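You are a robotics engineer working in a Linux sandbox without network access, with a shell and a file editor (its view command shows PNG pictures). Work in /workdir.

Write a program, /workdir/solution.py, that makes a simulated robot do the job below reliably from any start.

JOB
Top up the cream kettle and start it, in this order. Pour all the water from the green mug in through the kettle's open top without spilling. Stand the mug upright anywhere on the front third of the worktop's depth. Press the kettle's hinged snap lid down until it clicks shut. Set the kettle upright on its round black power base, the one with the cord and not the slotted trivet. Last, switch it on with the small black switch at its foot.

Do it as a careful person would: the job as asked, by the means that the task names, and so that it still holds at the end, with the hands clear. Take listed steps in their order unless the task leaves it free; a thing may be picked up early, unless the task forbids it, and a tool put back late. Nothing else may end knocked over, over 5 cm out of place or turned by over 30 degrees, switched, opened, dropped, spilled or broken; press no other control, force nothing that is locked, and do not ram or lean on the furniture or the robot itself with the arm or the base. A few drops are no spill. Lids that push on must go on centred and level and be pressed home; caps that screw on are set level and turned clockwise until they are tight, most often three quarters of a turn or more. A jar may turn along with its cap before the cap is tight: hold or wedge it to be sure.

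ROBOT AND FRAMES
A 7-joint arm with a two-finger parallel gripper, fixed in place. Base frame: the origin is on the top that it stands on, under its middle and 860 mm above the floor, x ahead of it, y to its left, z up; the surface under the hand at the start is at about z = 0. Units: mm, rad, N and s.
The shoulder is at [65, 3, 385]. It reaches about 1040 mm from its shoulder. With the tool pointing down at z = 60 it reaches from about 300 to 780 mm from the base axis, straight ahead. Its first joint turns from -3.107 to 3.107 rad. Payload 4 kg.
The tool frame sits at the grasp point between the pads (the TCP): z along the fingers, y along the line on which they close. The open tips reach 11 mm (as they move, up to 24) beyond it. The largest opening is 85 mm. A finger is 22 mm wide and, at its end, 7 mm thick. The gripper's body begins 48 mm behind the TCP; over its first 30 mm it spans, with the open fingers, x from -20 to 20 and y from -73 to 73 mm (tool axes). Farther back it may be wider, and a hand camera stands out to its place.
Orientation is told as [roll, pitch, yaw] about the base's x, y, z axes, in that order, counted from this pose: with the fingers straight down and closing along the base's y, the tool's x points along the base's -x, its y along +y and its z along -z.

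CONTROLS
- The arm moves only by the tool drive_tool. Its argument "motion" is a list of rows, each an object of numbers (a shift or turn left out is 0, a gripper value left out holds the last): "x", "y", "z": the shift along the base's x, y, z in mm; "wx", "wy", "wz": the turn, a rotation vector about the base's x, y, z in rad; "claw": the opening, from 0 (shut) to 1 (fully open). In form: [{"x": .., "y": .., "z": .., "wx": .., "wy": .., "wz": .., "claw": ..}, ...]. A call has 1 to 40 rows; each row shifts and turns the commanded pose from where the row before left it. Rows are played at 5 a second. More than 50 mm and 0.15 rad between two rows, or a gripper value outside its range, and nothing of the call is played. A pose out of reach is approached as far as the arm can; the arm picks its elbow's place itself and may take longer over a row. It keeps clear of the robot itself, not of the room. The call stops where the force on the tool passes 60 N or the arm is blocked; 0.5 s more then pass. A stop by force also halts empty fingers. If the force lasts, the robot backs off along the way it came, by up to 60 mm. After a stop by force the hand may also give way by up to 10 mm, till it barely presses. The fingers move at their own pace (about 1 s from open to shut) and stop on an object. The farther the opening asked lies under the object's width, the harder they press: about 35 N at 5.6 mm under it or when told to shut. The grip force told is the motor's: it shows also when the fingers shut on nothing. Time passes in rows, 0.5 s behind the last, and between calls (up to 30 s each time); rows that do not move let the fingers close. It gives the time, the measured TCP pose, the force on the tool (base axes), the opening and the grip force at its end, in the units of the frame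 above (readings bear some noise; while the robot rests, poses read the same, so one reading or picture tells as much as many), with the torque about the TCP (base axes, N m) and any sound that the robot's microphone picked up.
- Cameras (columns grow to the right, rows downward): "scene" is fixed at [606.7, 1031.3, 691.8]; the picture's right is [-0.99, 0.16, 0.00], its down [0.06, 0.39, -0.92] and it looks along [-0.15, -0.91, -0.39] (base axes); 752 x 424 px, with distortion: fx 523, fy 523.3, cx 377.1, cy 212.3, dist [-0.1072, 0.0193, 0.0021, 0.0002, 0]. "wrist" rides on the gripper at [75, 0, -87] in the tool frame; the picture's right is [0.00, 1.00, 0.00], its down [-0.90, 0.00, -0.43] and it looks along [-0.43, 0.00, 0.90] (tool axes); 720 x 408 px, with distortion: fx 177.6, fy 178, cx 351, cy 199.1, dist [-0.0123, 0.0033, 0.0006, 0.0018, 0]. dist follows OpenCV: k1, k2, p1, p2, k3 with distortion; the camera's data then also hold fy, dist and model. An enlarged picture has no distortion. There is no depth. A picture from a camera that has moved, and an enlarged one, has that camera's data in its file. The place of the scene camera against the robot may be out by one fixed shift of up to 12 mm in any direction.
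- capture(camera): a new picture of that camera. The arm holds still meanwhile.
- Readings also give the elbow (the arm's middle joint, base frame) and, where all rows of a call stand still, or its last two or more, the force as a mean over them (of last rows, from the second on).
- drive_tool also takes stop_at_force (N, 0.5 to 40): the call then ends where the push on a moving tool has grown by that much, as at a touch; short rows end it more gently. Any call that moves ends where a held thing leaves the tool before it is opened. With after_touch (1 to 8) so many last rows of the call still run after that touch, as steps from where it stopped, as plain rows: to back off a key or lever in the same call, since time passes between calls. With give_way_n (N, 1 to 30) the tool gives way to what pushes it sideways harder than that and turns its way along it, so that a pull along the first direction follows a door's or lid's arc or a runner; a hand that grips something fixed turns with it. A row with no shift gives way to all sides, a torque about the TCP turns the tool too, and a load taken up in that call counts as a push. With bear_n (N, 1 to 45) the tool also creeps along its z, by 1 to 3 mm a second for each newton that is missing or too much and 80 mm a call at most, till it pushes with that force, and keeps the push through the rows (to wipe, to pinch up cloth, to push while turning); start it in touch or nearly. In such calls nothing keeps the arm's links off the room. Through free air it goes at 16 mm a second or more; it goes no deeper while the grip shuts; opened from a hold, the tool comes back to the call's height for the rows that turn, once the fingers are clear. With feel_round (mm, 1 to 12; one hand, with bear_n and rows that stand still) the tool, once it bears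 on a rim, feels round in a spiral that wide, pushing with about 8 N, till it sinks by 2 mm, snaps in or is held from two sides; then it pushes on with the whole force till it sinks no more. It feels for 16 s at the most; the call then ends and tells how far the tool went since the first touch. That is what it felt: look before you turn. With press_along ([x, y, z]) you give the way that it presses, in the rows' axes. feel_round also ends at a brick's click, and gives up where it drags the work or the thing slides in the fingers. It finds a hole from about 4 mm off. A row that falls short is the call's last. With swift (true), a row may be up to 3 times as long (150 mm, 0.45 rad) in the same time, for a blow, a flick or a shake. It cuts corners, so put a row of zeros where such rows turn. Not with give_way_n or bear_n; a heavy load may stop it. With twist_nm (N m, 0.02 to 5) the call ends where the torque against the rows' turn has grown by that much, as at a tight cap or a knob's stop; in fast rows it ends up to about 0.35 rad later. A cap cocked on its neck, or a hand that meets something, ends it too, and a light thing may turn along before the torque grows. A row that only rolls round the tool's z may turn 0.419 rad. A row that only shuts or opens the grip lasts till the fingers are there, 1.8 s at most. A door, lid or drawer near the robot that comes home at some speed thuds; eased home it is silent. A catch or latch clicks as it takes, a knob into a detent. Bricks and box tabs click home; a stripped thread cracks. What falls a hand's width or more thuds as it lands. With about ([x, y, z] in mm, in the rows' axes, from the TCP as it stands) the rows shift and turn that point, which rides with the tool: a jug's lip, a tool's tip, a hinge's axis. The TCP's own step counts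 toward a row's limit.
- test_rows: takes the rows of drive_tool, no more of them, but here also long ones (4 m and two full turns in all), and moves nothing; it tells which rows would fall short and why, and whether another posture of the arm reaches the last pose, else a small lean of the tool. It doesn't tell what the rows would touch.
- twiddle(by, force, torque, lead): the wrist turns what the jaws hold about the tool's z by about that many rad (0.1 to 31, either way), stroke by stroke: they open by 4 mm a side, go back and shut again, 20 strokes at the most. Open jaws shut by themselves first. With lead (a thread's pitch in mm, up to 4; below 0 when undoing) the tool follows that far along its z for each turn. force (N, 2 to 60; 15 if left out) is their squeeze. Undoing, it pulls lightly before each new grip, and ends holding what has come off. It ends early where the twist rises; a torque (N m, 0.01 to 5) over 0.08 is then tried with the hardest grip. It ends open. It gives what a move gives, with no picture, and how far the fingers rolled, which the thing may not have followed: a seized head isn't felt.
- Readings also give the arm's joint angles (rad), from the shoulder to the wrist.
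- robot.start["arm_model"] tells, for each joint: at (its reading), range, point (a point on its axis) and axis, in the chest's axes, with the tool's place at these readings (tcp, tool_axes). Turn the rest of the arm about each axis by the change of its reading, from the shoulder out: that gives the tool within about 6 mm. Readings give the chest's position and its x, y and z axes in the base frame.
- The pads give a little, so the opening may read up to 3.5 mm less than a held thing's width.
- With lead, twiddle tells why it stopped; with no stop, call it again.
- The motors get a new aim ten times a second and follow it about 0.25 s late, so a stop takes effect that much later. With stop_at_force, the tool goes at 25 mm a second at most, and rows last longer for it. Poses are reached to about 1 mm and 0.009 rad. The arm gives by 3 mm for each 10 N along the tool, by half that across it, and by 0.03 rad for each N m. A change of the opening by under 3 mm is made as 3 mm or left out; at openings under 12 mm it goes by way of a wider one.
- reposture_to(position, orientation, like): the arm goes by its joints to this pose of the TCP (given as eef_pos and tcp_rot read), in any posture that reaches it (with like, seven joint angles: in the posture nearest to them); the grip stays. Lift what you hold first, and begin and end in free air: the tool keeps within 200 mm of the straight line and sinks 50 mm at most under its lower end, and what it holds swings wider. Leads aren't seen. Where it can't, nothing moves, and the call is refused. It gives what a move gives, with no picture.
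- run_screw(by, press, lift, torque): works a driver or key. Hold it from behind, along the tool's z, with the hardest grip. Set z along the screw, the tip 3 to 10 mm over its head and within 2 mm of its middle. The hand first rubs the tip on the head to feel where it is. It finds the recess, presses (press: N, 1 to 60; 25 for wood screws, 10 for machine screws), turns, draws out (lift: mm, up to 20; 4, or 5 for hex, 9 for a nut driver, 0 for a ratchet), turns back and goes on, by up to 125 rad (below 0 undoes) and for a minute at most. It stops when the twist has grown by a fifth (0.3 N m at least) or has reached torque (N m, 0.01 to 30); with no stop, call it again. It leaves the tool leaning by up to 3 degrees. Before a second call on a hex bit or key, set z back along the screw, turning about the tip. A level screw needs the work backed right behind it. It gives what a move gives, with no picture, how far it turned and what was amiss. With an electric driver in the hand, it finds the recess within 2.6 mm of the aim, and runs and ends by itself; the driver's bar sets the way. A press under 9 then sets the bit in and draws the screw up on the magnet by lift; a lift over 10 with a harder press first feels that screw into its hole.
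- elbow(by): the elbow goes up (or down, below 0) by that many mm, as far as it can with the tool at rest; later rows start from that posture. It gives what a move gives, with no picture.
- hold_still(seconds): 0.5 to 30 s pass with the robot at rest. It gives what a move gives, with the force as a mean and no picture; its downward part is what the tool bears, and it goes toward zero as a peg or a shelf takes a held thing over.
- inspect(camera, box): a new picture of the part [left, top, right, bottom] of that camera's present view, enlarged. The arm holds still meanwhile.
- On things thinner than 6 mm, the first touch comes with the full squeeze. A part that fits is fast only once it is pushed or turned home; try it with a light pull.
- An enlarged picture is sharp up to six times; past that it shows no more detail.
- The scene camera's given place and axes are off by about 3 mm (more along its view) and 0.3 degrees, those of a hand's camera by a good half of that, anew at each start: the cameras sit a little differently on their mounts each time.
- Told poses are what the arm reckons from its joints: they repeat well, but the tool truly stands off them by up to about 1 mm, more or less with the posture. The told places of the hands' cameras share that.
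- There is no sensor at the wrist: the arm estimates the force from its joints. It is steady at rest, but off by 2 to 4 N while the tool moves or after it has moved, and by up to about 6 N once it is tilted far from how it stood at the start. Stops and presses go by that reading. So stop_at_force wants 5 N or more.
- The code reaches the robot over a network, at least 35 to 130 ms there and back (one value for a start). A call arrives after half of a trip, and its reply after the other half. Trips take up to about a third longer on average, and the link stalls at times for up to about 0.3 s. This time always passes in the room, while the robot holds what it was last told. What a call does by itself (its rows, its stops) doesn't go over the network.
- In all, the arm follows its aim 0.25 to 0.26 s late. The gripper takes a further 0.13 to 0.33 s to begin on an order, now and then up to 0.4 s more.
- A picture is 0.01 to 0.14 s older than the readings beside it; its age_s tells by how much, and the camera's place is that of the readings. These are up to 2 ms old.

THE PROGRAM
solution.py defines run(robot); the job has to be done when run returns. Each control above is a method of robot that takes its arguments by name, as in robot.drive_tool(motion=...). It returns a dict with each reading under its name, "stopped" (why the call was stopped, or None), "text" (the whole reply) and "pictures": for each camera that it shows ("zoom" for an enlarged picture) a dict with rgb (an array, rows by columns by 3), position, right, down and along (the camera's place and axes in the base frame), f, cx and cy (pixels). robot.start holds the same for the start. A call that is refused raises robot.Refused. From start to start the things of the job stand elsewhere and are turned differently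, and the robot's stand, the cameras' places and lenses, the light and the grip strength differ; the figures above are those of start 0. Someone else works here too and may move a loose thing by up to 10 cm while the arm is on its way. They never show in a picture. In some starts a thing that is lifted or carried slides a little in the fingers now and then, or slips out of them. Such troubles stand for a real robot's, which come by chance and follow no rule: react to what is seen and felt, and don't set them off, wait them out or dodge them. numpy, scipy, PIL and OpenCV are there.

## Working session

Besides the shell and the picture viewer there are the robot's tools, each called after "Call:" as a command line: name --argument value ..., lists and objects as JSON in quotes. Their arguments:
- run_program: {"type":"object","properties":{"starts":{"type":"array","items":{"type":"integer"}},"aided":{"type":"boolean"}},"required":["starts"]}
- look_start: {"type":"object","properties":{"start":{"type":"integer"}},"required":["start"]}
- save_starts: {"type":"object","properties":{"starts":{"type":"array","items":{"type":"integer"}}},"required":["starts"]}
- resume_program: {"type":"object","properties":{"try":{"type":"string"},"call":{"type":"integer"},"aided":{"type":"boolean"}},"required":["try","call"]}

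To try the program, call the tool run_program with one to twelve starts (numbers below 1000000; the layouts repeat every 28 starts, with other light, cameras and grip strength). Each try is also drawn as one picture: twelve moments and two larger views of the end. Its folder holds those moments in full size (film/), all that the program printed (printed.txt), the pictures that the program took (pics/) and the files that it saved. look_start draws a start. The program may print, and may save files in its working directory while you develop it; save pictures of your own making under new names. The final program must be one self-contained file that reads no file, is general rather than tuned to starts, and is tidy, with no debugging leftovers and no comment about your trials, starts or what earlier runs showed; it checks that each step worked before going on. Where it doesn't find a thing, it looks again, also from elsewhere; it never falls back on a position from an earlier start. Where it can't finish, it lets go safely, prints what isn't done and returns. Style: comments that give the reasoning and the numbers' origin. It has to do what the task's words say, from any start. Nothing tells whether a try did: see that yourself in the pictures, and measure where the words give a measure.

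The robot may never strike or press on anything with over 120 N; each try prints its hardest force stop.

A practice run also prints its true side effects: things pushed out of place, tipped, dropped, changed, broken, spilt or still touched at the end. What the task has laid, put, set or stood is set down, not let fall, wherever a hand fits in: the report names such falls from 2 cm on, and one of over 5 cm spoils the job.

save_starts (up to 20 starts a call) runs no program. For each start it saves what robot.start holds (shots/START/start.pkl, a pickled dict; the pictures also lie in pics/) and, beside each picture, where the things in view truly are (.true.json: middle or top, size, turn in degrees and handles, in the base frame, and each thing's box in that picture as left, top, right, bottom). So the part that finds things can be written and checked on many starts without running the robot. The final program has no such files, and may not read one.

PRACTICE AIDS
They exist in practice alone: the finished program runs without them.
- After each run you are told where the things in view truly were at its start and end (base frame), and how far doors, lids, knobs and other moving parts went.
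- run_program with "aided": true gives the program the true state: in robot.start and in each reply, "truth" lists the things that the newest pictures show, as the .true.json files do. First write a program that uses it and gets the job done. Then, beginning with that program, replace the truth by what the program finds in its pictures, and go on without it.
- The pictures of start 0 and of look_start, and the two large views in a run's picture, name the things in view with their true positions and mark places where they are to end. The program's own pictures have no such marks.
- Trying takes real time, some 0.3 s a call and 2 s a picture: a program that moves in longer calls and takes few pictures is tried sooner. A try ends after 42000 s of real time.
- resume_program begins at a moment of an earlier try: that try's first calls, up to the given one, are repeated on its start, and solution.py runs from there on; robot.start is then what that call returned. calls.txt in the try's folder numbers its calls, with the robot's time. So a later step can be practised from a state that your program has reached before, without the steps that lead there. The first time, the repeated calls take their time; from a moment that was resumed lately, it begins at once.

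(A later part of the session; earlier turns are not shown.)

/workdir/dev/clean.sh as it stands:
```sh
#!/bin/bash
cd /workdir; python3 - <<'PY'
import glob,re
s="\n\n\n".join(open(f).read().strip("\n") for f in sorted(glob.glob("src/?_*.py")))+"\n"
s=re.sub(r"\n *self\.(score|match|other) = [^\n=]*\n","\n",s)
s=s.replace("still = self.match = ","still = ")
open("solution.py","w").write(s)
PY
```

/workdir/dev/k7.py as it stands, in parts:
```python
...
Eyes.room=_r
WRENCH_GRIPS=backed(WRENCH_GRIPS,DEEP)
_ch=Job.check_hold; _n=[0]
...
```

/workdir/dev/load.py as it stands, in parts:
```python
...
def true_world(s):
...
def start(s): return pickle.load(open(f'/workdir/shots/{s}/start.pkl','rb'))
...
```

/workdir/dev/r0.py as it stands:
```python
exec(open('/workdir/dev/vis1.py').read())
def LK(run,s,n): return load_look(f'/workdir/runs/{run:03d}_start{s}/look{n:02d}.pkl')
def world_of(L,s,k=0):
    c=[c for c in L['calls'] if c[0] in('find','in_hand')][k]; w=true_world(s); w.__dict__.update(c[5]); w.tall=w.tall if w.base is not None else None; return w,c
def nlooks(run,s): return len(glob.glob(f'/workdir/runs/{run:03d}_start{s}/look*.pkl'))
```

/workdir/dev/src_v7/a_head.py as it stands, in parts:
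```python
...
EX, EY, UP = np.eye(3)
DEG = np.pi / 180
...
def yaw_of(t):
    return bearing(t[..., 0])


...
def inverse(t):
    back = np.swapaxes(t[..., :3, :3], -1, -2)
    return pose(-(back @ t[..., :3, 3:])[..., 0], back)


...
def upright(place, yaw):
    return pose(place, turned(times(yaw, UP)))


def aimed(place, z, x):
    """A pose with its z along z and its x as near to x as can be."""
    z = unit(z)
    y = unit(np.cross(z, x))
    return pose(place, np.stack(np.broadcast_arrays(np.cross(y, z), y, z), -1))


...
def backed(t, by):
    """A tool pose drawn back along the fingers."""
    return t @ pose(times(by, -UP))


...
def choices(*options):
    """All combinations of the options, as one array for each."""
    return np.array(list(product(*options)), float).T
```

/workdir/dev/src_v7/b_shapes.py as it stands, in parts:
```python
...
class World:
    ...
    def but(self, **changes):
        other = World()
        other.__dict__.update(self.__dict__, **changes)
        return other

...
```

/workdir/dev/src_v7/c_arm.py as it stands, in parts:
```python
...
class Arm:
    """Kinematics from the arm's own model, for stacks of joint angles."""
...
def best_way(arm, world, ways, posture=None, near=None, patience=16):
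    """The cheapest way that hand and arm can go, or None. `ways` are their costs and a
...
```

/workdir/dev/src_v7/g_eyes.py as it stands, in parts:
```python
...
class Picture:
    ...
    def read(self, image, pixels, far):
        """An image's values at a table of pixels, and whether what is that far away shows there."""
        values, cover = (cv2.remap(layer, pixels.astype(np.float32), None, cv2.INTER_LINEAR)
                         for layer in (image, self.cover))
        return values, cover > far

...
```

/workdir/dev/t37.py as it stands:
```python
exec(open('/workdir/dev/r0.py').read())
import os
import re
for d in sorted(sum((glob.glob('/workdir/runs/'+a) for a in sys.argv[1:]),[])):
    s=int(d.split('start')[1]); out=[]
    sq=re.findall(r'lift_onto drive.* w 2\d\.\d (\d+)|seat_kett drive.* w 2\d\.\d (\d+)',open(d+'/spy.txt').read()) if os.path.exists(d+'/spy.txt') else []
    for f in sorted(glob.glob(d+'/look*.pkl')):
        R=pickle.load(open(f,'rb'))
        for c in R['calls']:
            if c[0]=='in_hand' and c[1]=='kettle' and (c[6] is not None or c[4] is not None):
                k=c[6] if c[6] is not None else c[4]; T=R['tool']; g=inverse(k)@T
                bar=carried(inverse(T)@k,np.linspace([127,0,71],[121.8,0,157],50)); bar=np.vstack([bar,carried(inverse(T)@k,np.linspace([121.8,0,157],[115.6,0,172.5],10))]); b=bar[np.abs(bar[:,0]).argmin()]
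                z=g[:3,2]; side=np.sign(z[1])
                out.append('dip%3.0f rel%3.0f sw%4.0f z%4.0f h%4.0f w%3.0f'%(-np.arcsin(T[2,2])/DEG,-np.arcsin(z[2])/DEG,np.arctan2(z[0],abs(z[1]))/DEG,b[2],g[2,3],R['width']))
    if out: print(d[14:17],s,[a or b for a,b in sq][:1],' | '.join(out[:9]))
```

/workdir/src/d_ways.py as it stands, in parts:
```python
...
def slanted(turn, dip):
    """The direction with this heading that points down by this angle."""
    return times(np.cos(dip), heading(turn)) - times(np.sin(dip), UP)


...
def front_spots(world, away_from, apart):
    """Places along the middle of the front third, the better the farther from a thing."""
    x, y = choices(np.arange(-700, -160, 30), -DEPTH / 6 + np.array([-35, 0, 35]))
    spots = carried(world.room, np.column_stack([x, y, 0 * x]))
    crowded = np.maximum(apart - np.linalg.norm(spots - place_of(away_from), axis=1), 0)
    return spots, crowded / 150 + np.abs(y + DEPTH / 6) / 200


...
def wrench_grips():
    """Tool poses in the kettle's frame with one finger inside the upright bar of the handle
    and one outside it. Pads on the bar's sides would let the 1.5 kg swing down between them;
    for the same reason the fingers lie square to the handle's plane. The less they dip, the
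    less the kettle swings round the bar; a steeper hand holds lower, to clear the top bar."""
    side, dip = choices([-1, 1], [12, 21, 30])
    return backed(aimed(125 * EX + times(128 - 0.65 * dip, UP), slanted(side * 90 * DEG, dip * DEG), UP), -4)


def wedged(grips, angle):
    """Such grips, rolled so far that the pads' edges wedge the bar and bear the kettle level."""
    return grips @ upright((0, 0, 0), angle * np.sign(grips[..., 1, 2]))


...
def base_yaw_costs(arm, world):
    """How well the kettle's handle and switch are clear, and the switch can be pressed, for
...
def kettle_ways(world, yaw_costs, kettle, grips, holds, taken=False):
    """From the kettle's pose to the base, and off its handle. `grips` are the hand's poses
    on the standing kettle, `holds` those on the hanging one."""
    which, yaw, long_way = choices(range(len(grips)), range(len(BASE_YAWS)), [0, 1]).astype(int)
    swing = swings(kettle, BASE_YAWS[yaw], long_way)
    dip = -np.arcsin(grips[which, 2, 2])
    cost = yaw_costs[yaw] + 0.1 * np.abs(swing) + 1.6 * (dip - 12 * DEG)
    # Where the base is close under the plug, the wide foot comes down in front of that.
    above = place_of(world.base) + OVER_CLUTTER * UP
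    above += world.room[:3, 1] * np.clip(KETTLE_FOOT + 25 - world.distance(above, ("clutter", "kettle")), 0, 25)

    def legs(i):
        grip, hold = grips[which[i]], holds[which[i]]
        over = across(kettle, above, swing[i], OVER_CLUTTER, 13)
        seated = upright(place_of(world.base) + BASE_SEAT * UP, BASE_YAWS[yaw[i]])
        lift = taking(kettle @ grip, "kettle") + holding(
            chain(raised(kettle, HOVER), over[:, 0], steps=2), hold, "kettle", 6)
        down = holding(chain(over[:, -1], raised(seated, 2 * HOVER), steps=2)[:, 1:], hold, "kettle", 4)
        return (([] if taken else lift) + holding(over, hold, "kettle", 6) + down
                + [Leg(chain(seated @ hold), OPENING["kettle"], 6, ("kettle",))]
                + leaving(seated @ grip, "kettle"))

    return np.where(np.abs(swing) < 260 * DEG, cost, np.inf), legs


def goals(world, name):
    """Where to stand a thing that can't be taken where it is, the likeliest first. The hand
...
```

```bash
cd /workdir && export OMP_NUM_THREADS=1 OPENBLAS_NUM_THREADS=1 && cat > dev/t38.py <<'E'
exec(open('/workdir/dev/t9.py').read().split("WED=float")[0])
WED=float(sys.argv[2])*DEG
def G(dip,z): 
    side,=choices([-1,1]); return backed(aimed([125,0,z], slanted(side * 90 * DEG, dip * DEG), UP), -4)
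for s in map(int,sys.argv[3:]):
    arm=Arm(start(s)); w0=true_world(s); o=[s]; w0.lid=0
    sp,c=front_spots(w0,w0.kettle,380); c=c+np.abs(np.linalg.norm(sp,axis=1)-320)/1000+10*(np.linalg.norm(sp,axis=1)<260); w0.mug=upright(sp[np.argmin(c)],yaw_of(w0.room)-1.5)
    yc=base_yaw_costs(arm,w0)
    for dip,z in ((12,120),(12,126),(16,120),(21,114),(21,120),(30,110)):
        g=G(dip,z); best=None
        for goal in goals(w0,'kettle')[:8]:
            w=w0.but(kettle=goal); p=best_way(arm,w,kettle_ways(w,yc,goal,g,wedged(g,WED)),patience=4)
            if p and (best is None or p.cost<best): best=p.cost
        o.append('%d/%d %s'%(dip,z,'  - ' if best is None else '%.2f'%(best-1.6*(dip-12)*DEG)))
    print(*o,sep=' | ',flush=True)
E
(python3 dev/t38.py 0 35 $(seq 0 13) > /tmp/a.txt & python3 dev/t38.py 0 35 $(seq 14 27) > /tmp/b.txt; wait); cat /tmp/a.txt /tmp/b.txt
```

```text
0 | 12/120 1.13 | 12/126 0.85 | 16/120 0.62 | 21/114 0.77 | 21/120 0.78 | 30/110 1.27
1 | 12/120 0.83 | 12/126 0.70 | 16/120 0.45 | 21/114 0.42 | 21/120 0.44 | 30/110 0.52
2 | 12/120 1.00 | 12/126 0.79 | 16/120 0.48 | 21/114 0.49 | 21/120 0.49 | 30/110 0.52
3 | 12/120 0.97 | 12/126 0.82 | 16/120 0.54 | 21/114 0.50 | 21/120 0.42 | 30/110 0.41
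4 | 12/120 0.99 | 12/126 0.87 | 16/120 0.64 | 21/114 0.42 | 21/120 0.77 | 30/110 0.54
5 | 12/120 0.85 | 12/126 0.73 | 16/120 0.42 | 21/114 0.42 | 21/120 0.42 | 30/110 0.51
6 | 12/120 1.56 | 12/126 1.44 | 16/120 1.39 | 21/114 1.66 | 21/120 1.62 | 30/110   - 
7 | 12/120 1.94 | 12/126 1.88 | 16/120 1.87 | 21/114 1.39 | 21/120 1.71 | 30/110 1.73
8 | 12/120 1.11 | 12/126 0.82 | 16/120 0.62 | 21/114 0.78 | 21/120 0.77 | 30/110 1.17
9 | 12/120 1.27 | 12/126 0.86 | 16/120 0.63 | 21/114 0.76 | 21/120 0.76 | 30/110 1.17
10 | 12/120   -  | 12/126 2.10 | 16/120 1.89 | 21/114 2.07 | 21/120 1.47 | 30/110 1.32
11 | 12/120 0.84 | 12/126 0.69 | 16/120 0.43 | 21/114 0.42 | 21/120 0.42 | 30/110 0.51
12 | 12/120 0.83 | 12/126 0.70 | 16/120 0.44 | 21/114 0.42 | 21/120 0.42 | 30/110 0.51
13 | 12/120 1.10 | 12/126 1.04 | 16/120 0.66 | 21/114 0.72 | 21/120 0.71 | 30/110 0.89
14 | 12/120 0.83 | 12/126 0.69 | 16/120 0.43 | 21/114 0.42 | 21/120 0.43 | 30/110 0.51
15 | 12/120 1.41 | 12/126 1.42 | 16/120 0.87 | 21/114 0.88 | 21/120 0.84 | 30/110 1.17
16 | 12/120 0.85 | 12/126 0.73 | 16/120 0.57 | 21/114 0.42 | 21/120 0.42 | 30/110 0.78
17 | 12/120 1.12 | 12/126 0.83 | 16/120 0.63 | 21/114 0.77 | 21/120 0.78 | 30/110 1.18
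18 | 12/120 2.07 | 12/126 1.71 | 16/120 1.52 | 21/114 1.70 | 21/120 1.50 | 30/110   - 
19 | 12/120 1.15 | 12/126 0.85 | 16/120 0.62 | 21/114 0.74 | 21/120 0.78 | 30/110 1.19
20 | 12/120 0.96 | 12/126 0.84 | 16/120 0.58 | 21/114 0.50 | 21/120 0.49 | 30/110 0.40
21 | 12/120 1.02 | 12/126 0.85 | 16/120 0.59 | 21/114 0.50 | 21/120 0.42 | 30/110 0.42
22 | 12/120 0.94 | 12/126 0.81 | 16/120 0.58 | 21/114 0.50 | 21/120 0.42 | 30/110 0.39
23 | 12/120 0.81 | 12/126 0.72 | 16/120 0.42 | 21/114 0.42 | 21/120 0.42 | 30/110 0.53
24 | 12/120 0.81 | 12/126 0.92 | 16/120 0.57 | 21/114 0.55 | 21/120 0.43 | 30/110 0.58
25 | 12/120 1.17 | 12/126 1.17 | 16/120 0.77 | 21/114 0.72 | 21/120 0.77 | 30/110 1.17
26 | 12/120 1.13 | 12/126 0.83 | 16/120 0.67 | 21/114 0.78 | 21/120 0.79 | 30/110 1.17
27 | 12/120 0.81 | 12/126 0.76 | 16/120 0.53 | 21/114 0.47 | 21/120 0.48 | 30/110 0.52
```

```bash
cd /workdir && export OMP_NUM_THREADS=1 OPENBLAS_NUM_THREADS=1 && python3 - <<'E'
p='src/d_ways.py'; s=open(p).read()
s=s.replace("choices([-1, 1], [12, 21, 30])","choices([-1, 1], [12, 16, 22, 30])").replace("128 - 0.65 * dip","129 - 0.55 * dip").replace("1.6 * (dip - 12 * DEG)","1.6 * (dip - 16 * DEG)")
open(p,'w').write(s)
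E
(ONLY=k WED=40 python3 dev/t9.py 0 $(seq 0 27) > /tmp/a.txt & ONLY=k WED=29 python3 dev/t9.py 0 $(seq 0 27) > /tmp/b.txt; wait); paste <(sed -E 's/\| yaws [0-9]+ KET//; s/\| sw.*//; s/shift ([0-9]+)mm (-?[0-9]+)deg c[0-9.]+/S\1,\2/g' /tmp/a.txt | awk '{printf "%-70s\n",$0}') <(sed -E 's/\| yaws [0-9]+ KET//; s/\| sw.*//; s/shift ([0-9]+)mm (-?[0-9]+)deg c[0-9.]+/S\1,\2/g' /tmp/b.txt); dev/mk.sh k7.py; sed -i 's/backed(WRENCH_GRIPS,DEEP)/backed(WRENCH_GRIPS,0)/' solution.py
```

```text
0  S9,37 st 32.8 1.05 (90, 16) yaw -165                               	0  S29,20 st 32.8 0.85 (90, 16) yaw -165 
1  S132,92 st 31.8 0.86 (90, 16) yaw -155                             	1  S132,109 st 32.9 0.85 (90, 22) yaw -150 
2  S8,44 st 31.0 0.93 (90, 16) yaw -155                               	2  S27,61 st 31.2 0.73 (90, 16) yaw -155 
3  S124,-9 st 31.6 0.96 (90, 22) yaw -150                             	3  - st 32.6 0.80 (90, 16) yaw -140 
4  S104,170 st 31.7 0.84 (90, 16) yaw -155                            	4  S104,-155 st 31.2 1.03 (90, 16) yaw -155 
5  S69,92 st 32.5 0.89 (90, 16) yaw -150                              	5  S96,127 st 31.7 0.76 (90, 16) yaw -150 
6  - st 35.6 1.63 (90, 16) yaw -165                                   	6  - st 35.3 1.57 (90, 12) yaw -160 
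7  S16,84 + S0,17 st 35.1 2.29 (90, 16) yaw -150                      	7  S16,84 + S0,0 st 32.3 1.84 (90, 22) yaw -175 
8  S148,13 st 32.8 1.13 (90, 16) yaw -165                             	8  S119,13 st 33.4 1.00 (90, 16) yaw -155 
9  S68,-63 st 32.7 1.15 (90, 16) yaw -165                             	9  S68,-80 st 33.6 0.97 (90, 16) yaw -155 
10  S53,-143 + S60,0 st 35.0 2.31 (90, 22) yaw -175                   	10  - st 32.4 1.81 (90, 30) yaw -180 
11  S69,-39 st 31.5 1.03 (90, 16) yaw -155                            	11  S69,-39 st 32.7 1.13 (90, 22) yaw -150 
12  S24,28 st 31.6 0.70 (90, 16) yaw -155                             	12  S24,11 st 32.3 0.63 (90, 16) yaw -150 
13  S92,-132 st 32.5 1.06 (90, 16) yaw -155                           	13  S92,-132 st 33.0 0.94 (90, 16) yaw -155 
14  S94,36 st 32.4 0.79 (90, 16) yaw -150                             	14  S94,18 st 32.1 0.70 (90, 16) yaw -155 
15  S56,-178 st 33.7 1.13 (90, 16) yaw -155                           	15  S28,-178 st 33.2 1.03 (90, 16) yaw -160 
16  S92,-178 st 30.3 1.03 (90, 16) yaw -165                           	16  S92,-161 st 31.5 0.59 (90, 16) yaw -155 
17  S86,-7 st 32.7 1.34 (90, 16) yaw -165                             	17  S108,-7 st 32.9 0.90 (90, 16) yaw -165 
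18  S54,-112 st 35.3 1.71 (90, 16) yaw -160                           	18  S57,-94 + S0,-18 st 35.6 1.78 (90, 16) yaw -155 
19  S13,51 st 34.1 1.19 (90, 16) yaw -155                             	19  S41,34 st 33.8 0.91 (90, 16) yaw -155 
20  S87,-105 st 28.3 1.27 (90, 22) yaw -175                           	20  S87,-105 st 30.0 1.23 (90, 22) yaw -155 
21  - st 31.1 0.85 (90, 22) yaw -180                                  	21  - st 30.9 0.86 (90, 22) yaw -175 
22  S91,96 st 30.0 0.89 (90, 16) yaw -155                             	22  S91,96 st 30.7 0.63 (90, 16) yaw -150 
23  S32,-51 st 30.9 1.08 (90, 22) yaw -165                            	23  S32,-51 st 31.8 1.07 (90, 22) yaw -180 
24  S80,-137 st 31.6 1.01 (90, 16) yaw -155                           	24  S80,-137 st 32.1 1.07 (90, 22) yaw -150 
25  S21,85 st 34.0 1.20 (90, 16) yaw -155                             	25  S50,102 st 33.7 0.85 (90, 16) yaw -155 
26  S56,-159 st 32.8 1.00 (90, 16) yaw -165                           	26  S116,-141 st 33.3 0.91 (90, 16) yaw -155 
27  S86,-87 st 31.9 1.08 (90, 22) yaw -155                            	27  S86,-52 st 32.3 1.08 (90, 22) yaw -150 
```

Call:
resume_program --try "057_start675" --call 72 --aided true

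```text
start 675: the program ran to its end; ended at 389 s after 122 calls; force stops 0; side effects: kettle tipped; spilled 625 ml or g; kettle was dropped, not set down; something was spilt; picture: runs/060_start675/film.png
truly, at the start (base frame, mm): mug middle [308.0, -72.0, 48.0], turned -132.0 degrees; kettle middle [699.0, -8.0, 98.0], turned -176.0 degrees; kettle lid middle [677.0, -10.0, 256.0], turned to 81.9 degrees (shut 0.0, open 82.0); kettle base top [667.0, -496.0, 17.0], turned -180.0 degrees; kettle switch middle [668.0, 87.0, 22.0], turned to -0.0 degrees (shut 0.0, open 14.0)
truly, at the end (base frame, mm): mug middle [302.0, -40.0, 48.0], turned -105.0 degrees; kettle middle [703.0, -509.0, 98.0], turned 3.0 degrees; kettle lid middle [684.0, -610.0, 82.0], turned to 0.0 degrees (shut 0.0, open 82.0); kettle switch middle [751.0, -423.0, 20.0], turned to 0.0 degrees (shut 0.0, open 14.0); aubergine middle [449.0, -235.0, 63.0], turned 172.0 degrees; garlic bulb middle [290.0, -240.0, 48.0], turned -180.0 degrees; aubergine middle [470.0, -350.0, 62.0], turned -168.0 degrees
truly, parts that move: kettle lid turns from 0 (shut) to 82 (open) degrees: 81.9 at the start, -0 to 81.9 on the way, 0 at the end; kettle switch turns from 0 (shut) to 14 (open) degrees: -0 at the start, -0 to 0.1 on the way, 0 at the end; top wide drawer slides from 0 (shut) to 380 (open) mm: 0 at the start, 0 to 0 on the way, 0 at the end
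Trying to set the kettle on its base: a move was stopped: stopped in row 7: the held thing left the tool; the commanded pose is now the measured one.
Trying to set the kettle on its base: the kettle is not seen standing anywhere.
Trying to set the kettle on its base: the kettle is not seen standing anywhere.
Trying to set the kettle on its base: the kettle is not seen standing anywhere.
Trying to set the kettle on its base: the kettle is not seen standing anywhere.
Trying to set the kettle on its base: the kettle is not seen standing anywhere.
Trying to set the kettle on its base: the kettle is not seen standing anywhere.
Trying to set the kettle on its base: the kettle is not seen standing anywhere.
Trying to set the kettle on its base: the kettle is not seen standing anywhere.
Trying to set the kettle on its base: the kettle is not seen standing anywhere.
Not done: set the kettle on its base; switch it on
calls 122 real 3807 cpu 117
```

```bash
cd /workdir && export OMP_NUM_THREADS=1 OPENBLAS_NUM_THREADS=1 && sed -n '/lift_onto/,$p' runs/060_start675/spy.txt | cut -c1-230 | head -50; python3 dev/t37.py '060*'
```

```text
    plan make_ready lift_onto_base 0.83 0.2s
  32 come_to drive 185.0 [600  69 144] F [ 4  1 -2] w 46.5 0   
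    LOOK 6 call 34 lift_onto_base>come_to>look
    find kettle at [731 -10   0] chg [ 1 -3  0] [0 0 0] ERR [ 1 -4  0] [0 0 0] q 0.37 [1834  343] 0.1s lid 0
  35 grasp drive 186.5 [600  64 145] F [ 4  1 -2] w 46.5 0   
  36 grasp drive 190.7 [607 -22 118] F [ 4  1 -1] w 46.5 0   
  37 lift_onto drive 192.2 [607 -22 118] F [ 5  0 -1] w 23.9 26   [(kettle, [[698, -8, 98], -176, 0])]
  38 seat_kett drive 193.6 [606 -22 118] F [ 4  1 -2] w 48.3 0   
  39 lift_onto drive 196.3 [607 -23 118] F [ 3  0 -2] w 48.8 2   
  40 seat_kett drive 198.0 [607 -23 118] F [ 5 -2 -2] w 47.6 23   [(kettle, [[698, -7, 98], -175, 0])]
  41 lift_onto drive 200.7 [608 -24 136] F [  4   1 -17] w 47.1 22   [(kettle, [[699, -10, 118], -176, 2])]
  43 look inspe [(kettle, [[699, -9, 118], -176, 2])]
    LOOK 7 call 43 _c>check_hold>look
    in_hand kettle at [733 -10  22] chg [0 0 3] [-1 -1  0] ERR [ 0 -2  2] [ 0 -1  0] q 0.32 [1284 1003] 0.1s tilt 2
  44 lift_onto drive 203.7 [607 -21 270] F [  3  -1 -18] w 50.8 26   [(kettle, [[697, -17, 241], 177, 3])]
    LOOK 8 call 46 _c>check_hold>look
    in_hand kettle at [727 -16 144] chg [-2 -6 -7] [ 4  0 -6] ERR [-1 -3  2] [0 0 0] q 0.31 [1512  765] 0.1s tilt 3
    plan plan lift_onto_base 0.62 0.1s
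  47 lift_onto drive 210.6 [ 553 -538  273] F [  4   2 -16] w 48.3 25   [(kettle, [[640, -512, 241], -169, 4])]
  48 look captu [(kettle, [[640, -511, 241], -168, 4])]
    LOOK 9 call 49 _c>check_hold>look
    in_hand kettle at [ 670 -502  145] chg [-2 -3 -8] [ 3  2 -4] ERR [-1 -4  1] [ 0  0 -1] q 0.26 [1633  792] 0.1s tilt 3
    under base at [ 666 -498    0] chg [-1  1  0] [0 0 0] ERR [-1 -2  0] [0 0 0] q 0.43 [ 77 277] 0.1s
  50 _c drive 217.7 [607 -21 271] F [  4  -1 -16] w 47.1 22   [(kettle, [[695, -39, 238], 163, 6])]
  51 look captu [(kettle, [[695, -38, 238], 164, 6])]
  52 look inspe [(kettle, [[695, -36, 238], 165, 7])]
    LOOK 10 call 52 lift_onto_base>_c>look
    in_hand kettle at [726 -42 142] chg [ -5 -26  -3] [ -1   1 -10] ERR [-3 -9  1] [-1  0 -3] q 0.33 [1539  658] 0.1s tilt 6
  53 _c drive 224.8 [ 553 -537  273] F [  5   2 -17] w 45.5 23   [(kettle, [[642, -535, 237], 176, 10])]
  55 look inspe [(kettle, [[643, -535, 238], 176, 10])]
    LOOK 11 call 55 lift_onto_base>_c>look
    in_hand kettle at [ 672 -523  141] chg [-7  5 -8] [ 8  4 -5] ERR [-3 -3  0] [ 0  1 -1] q 0.29 [1539  813] 0.1s tilt 10
    under base at [ 666 -498    0] chg [0 1 0] [0 0 0] ERR [-1 -2  0] [0 0 0] q 0.47 [ 83 259] 0.1s
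  56 _c drive 227.2 [ 563 -436  278] F [4 1 0] w 0.0 22 stopped in row 7: the held thing left the tool; the commande  [(kettle, [[695, -508, 100], 4, 94]), (base, [[668, -470, 17], 174]), (base cord, [[523, -585, 39]])]
    TROUBLE a move was stopped: stopped in row 7: the held thing left the tool; the commanded pose is now the measured one
  57 retreat drive 233.3 [606 -22 268] F [ 5  1 -2] w 0.0 21   [(kettle, [[703, -509, 98], 3, 94]), (base, [[669, -473, 17], 176])]
  58 free_hand drive 236.2 [601  64 313] F [ 4  0 -3] w 0.0 22   
    plan plan view 0.89 0.0s
  61 view drive 242.4 [503  49 423] F [ 1 -1  1] w 85.1 0   
    LOOK 12 call 63 run>run>survey
    room [ 2.2 -4.1 -0.4]
    LOOK 13 call 65 run>survey>look
    find kettle at None chg - ERR - q 0.10 [  0 705] 11.1s lid 0
    TROUBLE the kettle is not seen standing anywhere
    plan plan view 0.89 0.1s
    LOOK 14 call 73 run>run>survey
    room [ 2.2 -4.1 -0.4]
    LOOK 15 call 75 run>survey>look
    find kettle at None chg - ERR - q 0.10 [408 755] 12.1s lid 0
    TROUBLE the kettle is not seen standing anywhere
060 675 ['26'] dip 17 rel 17 sw   1 z  -9 h 118 w 47 | dip 16 rel 13 sw  -7 z  -8 h 126 w 51 | dip 13 rel 10 sw -10 z  -6 h 132 w 48 | dip 17 rel 11 sw -18 z  -5 h 133 w 47 | dip 13 rel  4 sw -25 z  -3 h 134 w 46
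```

View /workdir/runs/060_start675/film.png

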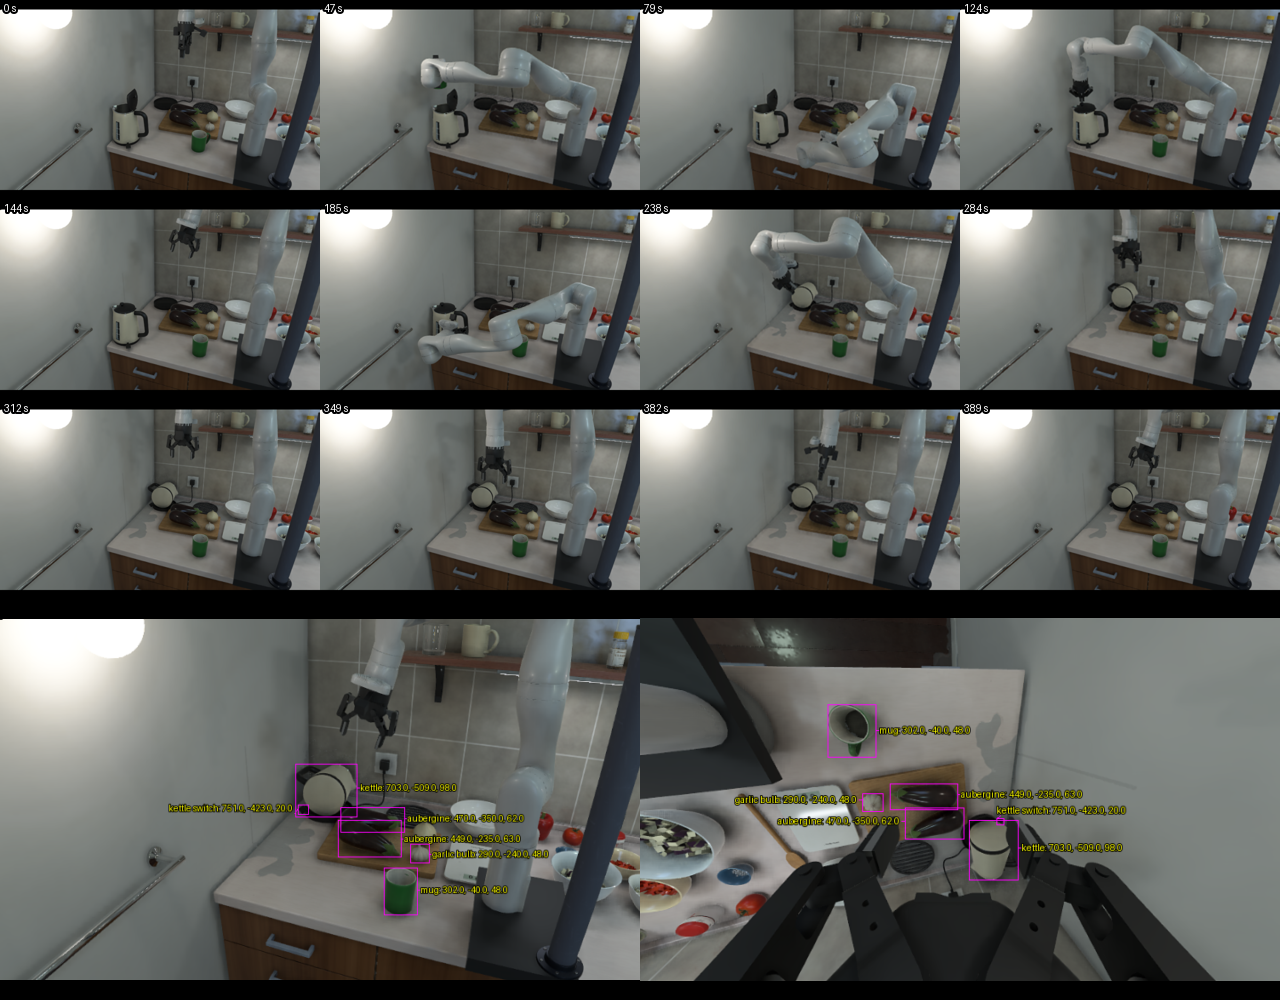

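```bash
cd /workdir && export OMP_NUM_THREADS=1 OPENBLAS_NUM_THREADS=1 && dev/clean.sh && sed -i 's/for dip,z in .*/for dip,z in ((16,120),(16,112),(19,108),(22,106),(22,100),(26,104)):/' dev/t38.py && (python3 dev/t38.py 0 36 $(seq 0 13) > /tmp/a.txt & python3 dev/t38.py 0 36 $(seq 14 27) > /tmp/b.txt; wait); cat /tmp/a.txt /tmp/b.txt
```

```text
0 | 16/120 0.56 | 16/112 0.61 | 19/108 0.66 | 22/106 0.71 | 22/100 0.68 | 26/104 0.90
1 | 16/120 0.43 | 16/112 0.44 | 19/108 0.31 | 22/106 0.32 | 22/100 0.31 | 26/104 0.36
2 | 16/120 0.41 | 16/112 0.42 | 19/108 0.42 | 22/106 0.38 | 22/100 0.38 | 26/104 0.38
3 | 16/120 0.50 | 16/112 0.49 | 19/108 0.42 | 22/106 0.40 | 22/100 0.42 | 26/104 0.39
4 | 16/120   -  | 16/112 0.43 | 19/108 0.31 | 22/106 0.44 | 22/100 0.31 | 26/104 0.36
5 | 16/120 0.34 | 16/112 0.43 | 19/108 0.31 | 22/106 0.39 | 22/100 0.31 | 26/104 0.35
6 | 16/120 1.29 | 16/112 1.39 | 19/108 1.44 | 22/106 1.80 | 22/100 1.67 | 26/104   - 
7 | 16/120 1.54 | 16/112 1.67 | 19/108 1.70 | 22/106 1.82 | 22/100 1.84 | 26/104 1.73
8 | 16/120 0.55 | 16/112 0.62 | 19/108 0.67 | 22/106 0.69 | 22/100 0.70 | 26/104 0.92
9 | 16/120 0.57 | 16/112 0.69 | 19/108 0.62 | 22/106 0.71 | 22/100 0.77 | 26/104 0.95
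10 | 16/120 1.99 | 16/112 1.85 | 19/108 2.15 | 22/106   -  | 22/100   -  | 26/104 1.67
11 | 16/120 0.35 | 16/112 0.47 | 19/108 0.33 | 22/106 0.31 | 22/100 0.31 | 26/104 0.43
12 | 16/120 0.35 | 16/112 0.44 | 19/108 0.33 | 22/106 0.31 | 22/100 0.32 | 26/104 0.37
13 | 16/120 0.57 | 16/112 0.69 | 19/108 0.61 | 22/106 0.70 | 22/100   -  | 26/104 0.71
14 | 16/120 0.36 | 16/112 0.41 | 19/108 0.30 | 22/106 0.32 | 22/100 0.31 | 26/104 0.34
15 | 16/120 0.65 | 16/112 1.20 | 19/108 0.65 | 22/106 0.72 | 22/100 0.98 | 26/104 0.93
16 | 16/120 0.35 | 16/112 0.38 | 19/108 0.79 | 22/106 0.43 | 22/100 0.31 | 26/104 0.39
17 | 16/120 0.56 | 16/112 0.62 | 19/108 0.62 | 22/106 0.77 | 22/100 0.76 | 26/104 0.90
18 | 16/120   -  | 16/112 1.56 | 19/108 1.51 | 22/106 1.55 | 22/100 1.82 | 26/104 2.86
19 | 16/120 0.55 | 16/112 0.65 | 19/108 0.68 | 22/106 0.70 | 22/100 0.74 | 26/104 0.89
20 | 16/120 0.44 | 16/112 0.52 | 19/108 0.46 | 22/106 0.41 | 22/100 0.41 | 26/104 0.39
21 | 16/120 0.39 | 16/112 0.63 | 19/108 0.38 | 22/106 0.40 | 22/100 0.43 | 26/104 0.40
22 | 16/120 0.46 | 16/112 0.50 | 19/108 0.42 | 22/106 0.41 | 22/100 0.40 | 26/104 0.39
23 | 16/120 0.44 | 16/112 0.46 | 19/108 0.31 | 22/106 0.31 | 22/100 0.31 | 26/104 0.36
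24 | 16/120 0.45 | 16/112 0.46 | 19/108 0.49 | 22/106 0.43 | 22/100 0.43 | 26/104 0.39
25 | 16/120 0.55 | 16/112 0.65 | 19/108 0.64 | 22/106 0.71 | 22/100 0.77 | 26/104 0.89
26 | 16/120 0.54 | 16/112 0.62 | 19/108 0.67 | 22/106 0.71 | 22/100 0.69 | 26/104 0.94
27 | 16/120 0.40 | 16/112 0.40 | 19/108 0.31 | 22/106 0.40 | 22/100 0.31 | 26/104 0.36
```

```bash
cd /workdir && export OMP_NUM_THREADS=1 OPENBLAS_NUM_THREADS=1 && cat dev/tru.py && cat > dev/t39.py <<'E'
exec(open('/workdir/dev/r0.py').read())
def st(k,T):
    z=(inverse(k)@T)[:3,2]; rel=-np.arcsin(z[2])/DEG; sw=np.arctan2(z[0],abs(z[1]))/DEG; dip=-np.arcsin(T[2,2])/DEG
    return np.array([dip-rel,-sw,dip-rel-.5*sw])
E=[]
for d in sorted(sum((glob.glob('/workdir/runs/'+a) for a in sys.argv[1:]),[])):
    out=[]
    for f in sorted(glob.glob(d+'/look*.pkl')):
        R=pickle.load(open(f,'rb'))
        for c in R['calls']:
            if c[0]=='in_hand' and c[1]=='kettle' and c[6] is not None and c[4] is not None and R['width']>30:
                a,b=st(c[4],R['tool']),st(c[6],R['tool']); 
                if abs(b[1])<30: E.append(a-b); out.append('%4.1f %4.1f (%4.1f %4.1f)'%(*a[:2],*b[:2]))
    if out: print(d[14:17],d[-3:],' | '.join(out[:6]))
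E=np.array(E); print(E.mean(0),E.std(0))
E
python3 dev/t39.py '057*' '05[2-6]*' '060*'
```

```text
# ---- truth poses (dev only)
from scipy.optimize import least_squares
def truth_pose(T,name,guess=None):
    t=T.get(name if name!='base' else 'kettle base')
    if t is None: return None
    if name=='base':
        if 'top' not in t: return None
        return upright(np.array(t['top'])*[1,1,0],0)
    off,zc,hd={'mug':(19,47.5,[72.8,0,56]),'kettle':(31.33,98,[125.3,0,113])}[name]
    y=t['yaw']*DEG; g=upright(np.array(t['centre'])-off*heading(y)-zc*UP,y)
    if t['tilt']==0 and name=='mug': return g
    if guess is not None and t['tilt']>20: g=guess
    A=[[off,0,zc],hd]; B=[t['centre'],t['handles'][0]]
    if name=='kettle':
        for k,a in (('kettle lid',[61.5,0,199]),('kettle switch',[36,-62.4,22])):
            if k in T: A.append(a); B.append(T[k]['pivot'])
    A=np.array(A,float); B=np.array(B,float)
    P=lambda x: pose(x[:3])@about(place_of(g),x[3:]/100)@g
    def res(x):
        p=P(x); r=[(carried(p,A)-B).ravel(),[(tilt_of(p)/DEG-t['tilt'])*(.3 if t['tilt'] else 1)],[wrapped(yaw_of(p)-y)/DEG*(.7 if t['tilt']<60 else 0)]]
        r.append(gap_between(guess if guess is not None else g,p)[1]/DEG*.03)
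        return np.concatenate(r)
    return P(least_squares(res,np.full(6,.01)).x)
def merged(*replies):
    T={}
    for r in replies:
        for t in r.get('truth',[]):
            if t['name']=='mug' and t['centre'][2]==628: continue
            if t['name']=='kettle base' and 'top' not in t: T['base body']=t; continue
            T[t['name']]=t
    return T
052 657 -3.9 -1.0 (-2.1 -0.2) | -3.3 -0.5 (-2.6 -0.3) |  1.6  7.2 ( 1.9  7.6) |  0.8  7.2 ( 1.3  8.0)
054 657  0.0 -1.7 (-0.3 -1.6) |  0.1 -1.2 ( 0.0 -1.4) |  3.9  7.1 ( 3.8  7.9) |  1.6  6.8 ( 2.2  7.6)
055 661 -2.0  0.6 (-1.9  2.1) | -2.4  1.1 (-2.1  1.7) | -0.3  1.7 ( 0.6  2.0) | -0.1  1.5 ( 0.9  2.3) |  0.5  2.8 ( 1.2  3.1) |  0.2  2.5 ( 1.0  2.8)
056 650 -0.4 -0.2 ( 0.1  0.0) | -0.5  0.7 ( 0.5  0.3) | -0.3  1.8 ( 0.6  1.1) | -1.0  0.5 (-0.0  0.1) | -0.1  1.4 ( 0.8  0.9) |  0.8  4.2 ( 1.3  3.9)
057 672  0.1  1.2 ( 0.1  0.8) | -0.1  0.9 ( 0.8  0.7) | -0.2  2.5 ( 0.5  1.6) |  0.2  2.5 ( 0.8  1.4)
057 673 -1.2 -0.2 (-0.7 -0.3) | -1.4 -0.4 (-1.2 -0.4) | -1.5  2.1 (-1.5  1.9) | -0.3  2.7 (-0.2  2.6)
057 674  0.6  1.5 ( 0.8  0.5) |  1.9  5.9 ( 2.0  4.9) |  1.8  4.2 ( 1.7  3.7) | -0.1  4.5 ( 0.3  3.4)
057 675 -1.4  0.0 (-0.8  0.8) |  3.5 10.9 ( 3.6 10.8) |  6.9 16.1 ( 7.4 15.7)
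057 676  0.4  1.2 ( 0.6  0.8) |  0.4  0.8 ( 0.6  0.7) |  0.8 -0.6 ( 0.4 -0.3) |  0.3 -1.1 (-0.1 -1.1)
057 677  0.3 -0.7 ( 0.2 -1.1) | -0.1  0.0 (-0.0 -0.4) |  0.2  0.2 (-0.0  0.3) |  0.4 -0.6 (-0.1  0.1)
057 678 -0.1  1.0 ( 0.3  0.9) |  0.5  0.6 ( 0.7  1.1) | -0.5  0.9 ( 0.1  0.4) | -0.4  1.6 ( 0.2  1.0)
057 679  0.2  0.5 ( 0.5  0.4) |  1.1  1.0 ( 1.1  1.3) |  3.8  6.5 ( 3.5  7.0) |  3.6  5.5 ( 3.3  5.8)
057 680 -1.4 -1.0 (-1.2 -1.8) | -2.9  0.2 (-2.1 -0.6) | -1.0  5.9 (-0.1  5.9) |  1.7  8.3 ( 2.5  8.1)
057 681 -0.8 -0.6 ( 0.0 -0.6) | -1.4 -0.6 (-0.3 -0.6) | -1.0  0.1 ( 0.5 -0.1) | -0.5  1.3 ( 0.9  1.7)
057 682  0.3 -1.6 ( 0.3 -1.4) |  0.4 -0.7 ( 0.3 -1.1) | -2.7  5.9 (-2.7  5.2) | -0.2  5.6 (-0.2  5.7)
057 683 -0.4  1.2 ( 0.3  1.1) | -0.7  1.2 ( 0.3  1.5) | -0.4  2.9 (-0.1  3.6) |  0.9  3.2 ( 1.0  3.6)
060 675 -0.8 -0.5 (-0.6 -0.6) |  2.5  6.9 ( 2.9  6.5) |  3.1 10.7 ( 3.5  9.9) |  5.0 20.5 ( 6.3 18.0) |  8.7 25.8 ( 8.8 24.9)
[-0.46  0.1  -0.41] [0.49 0.62 0.53]
```

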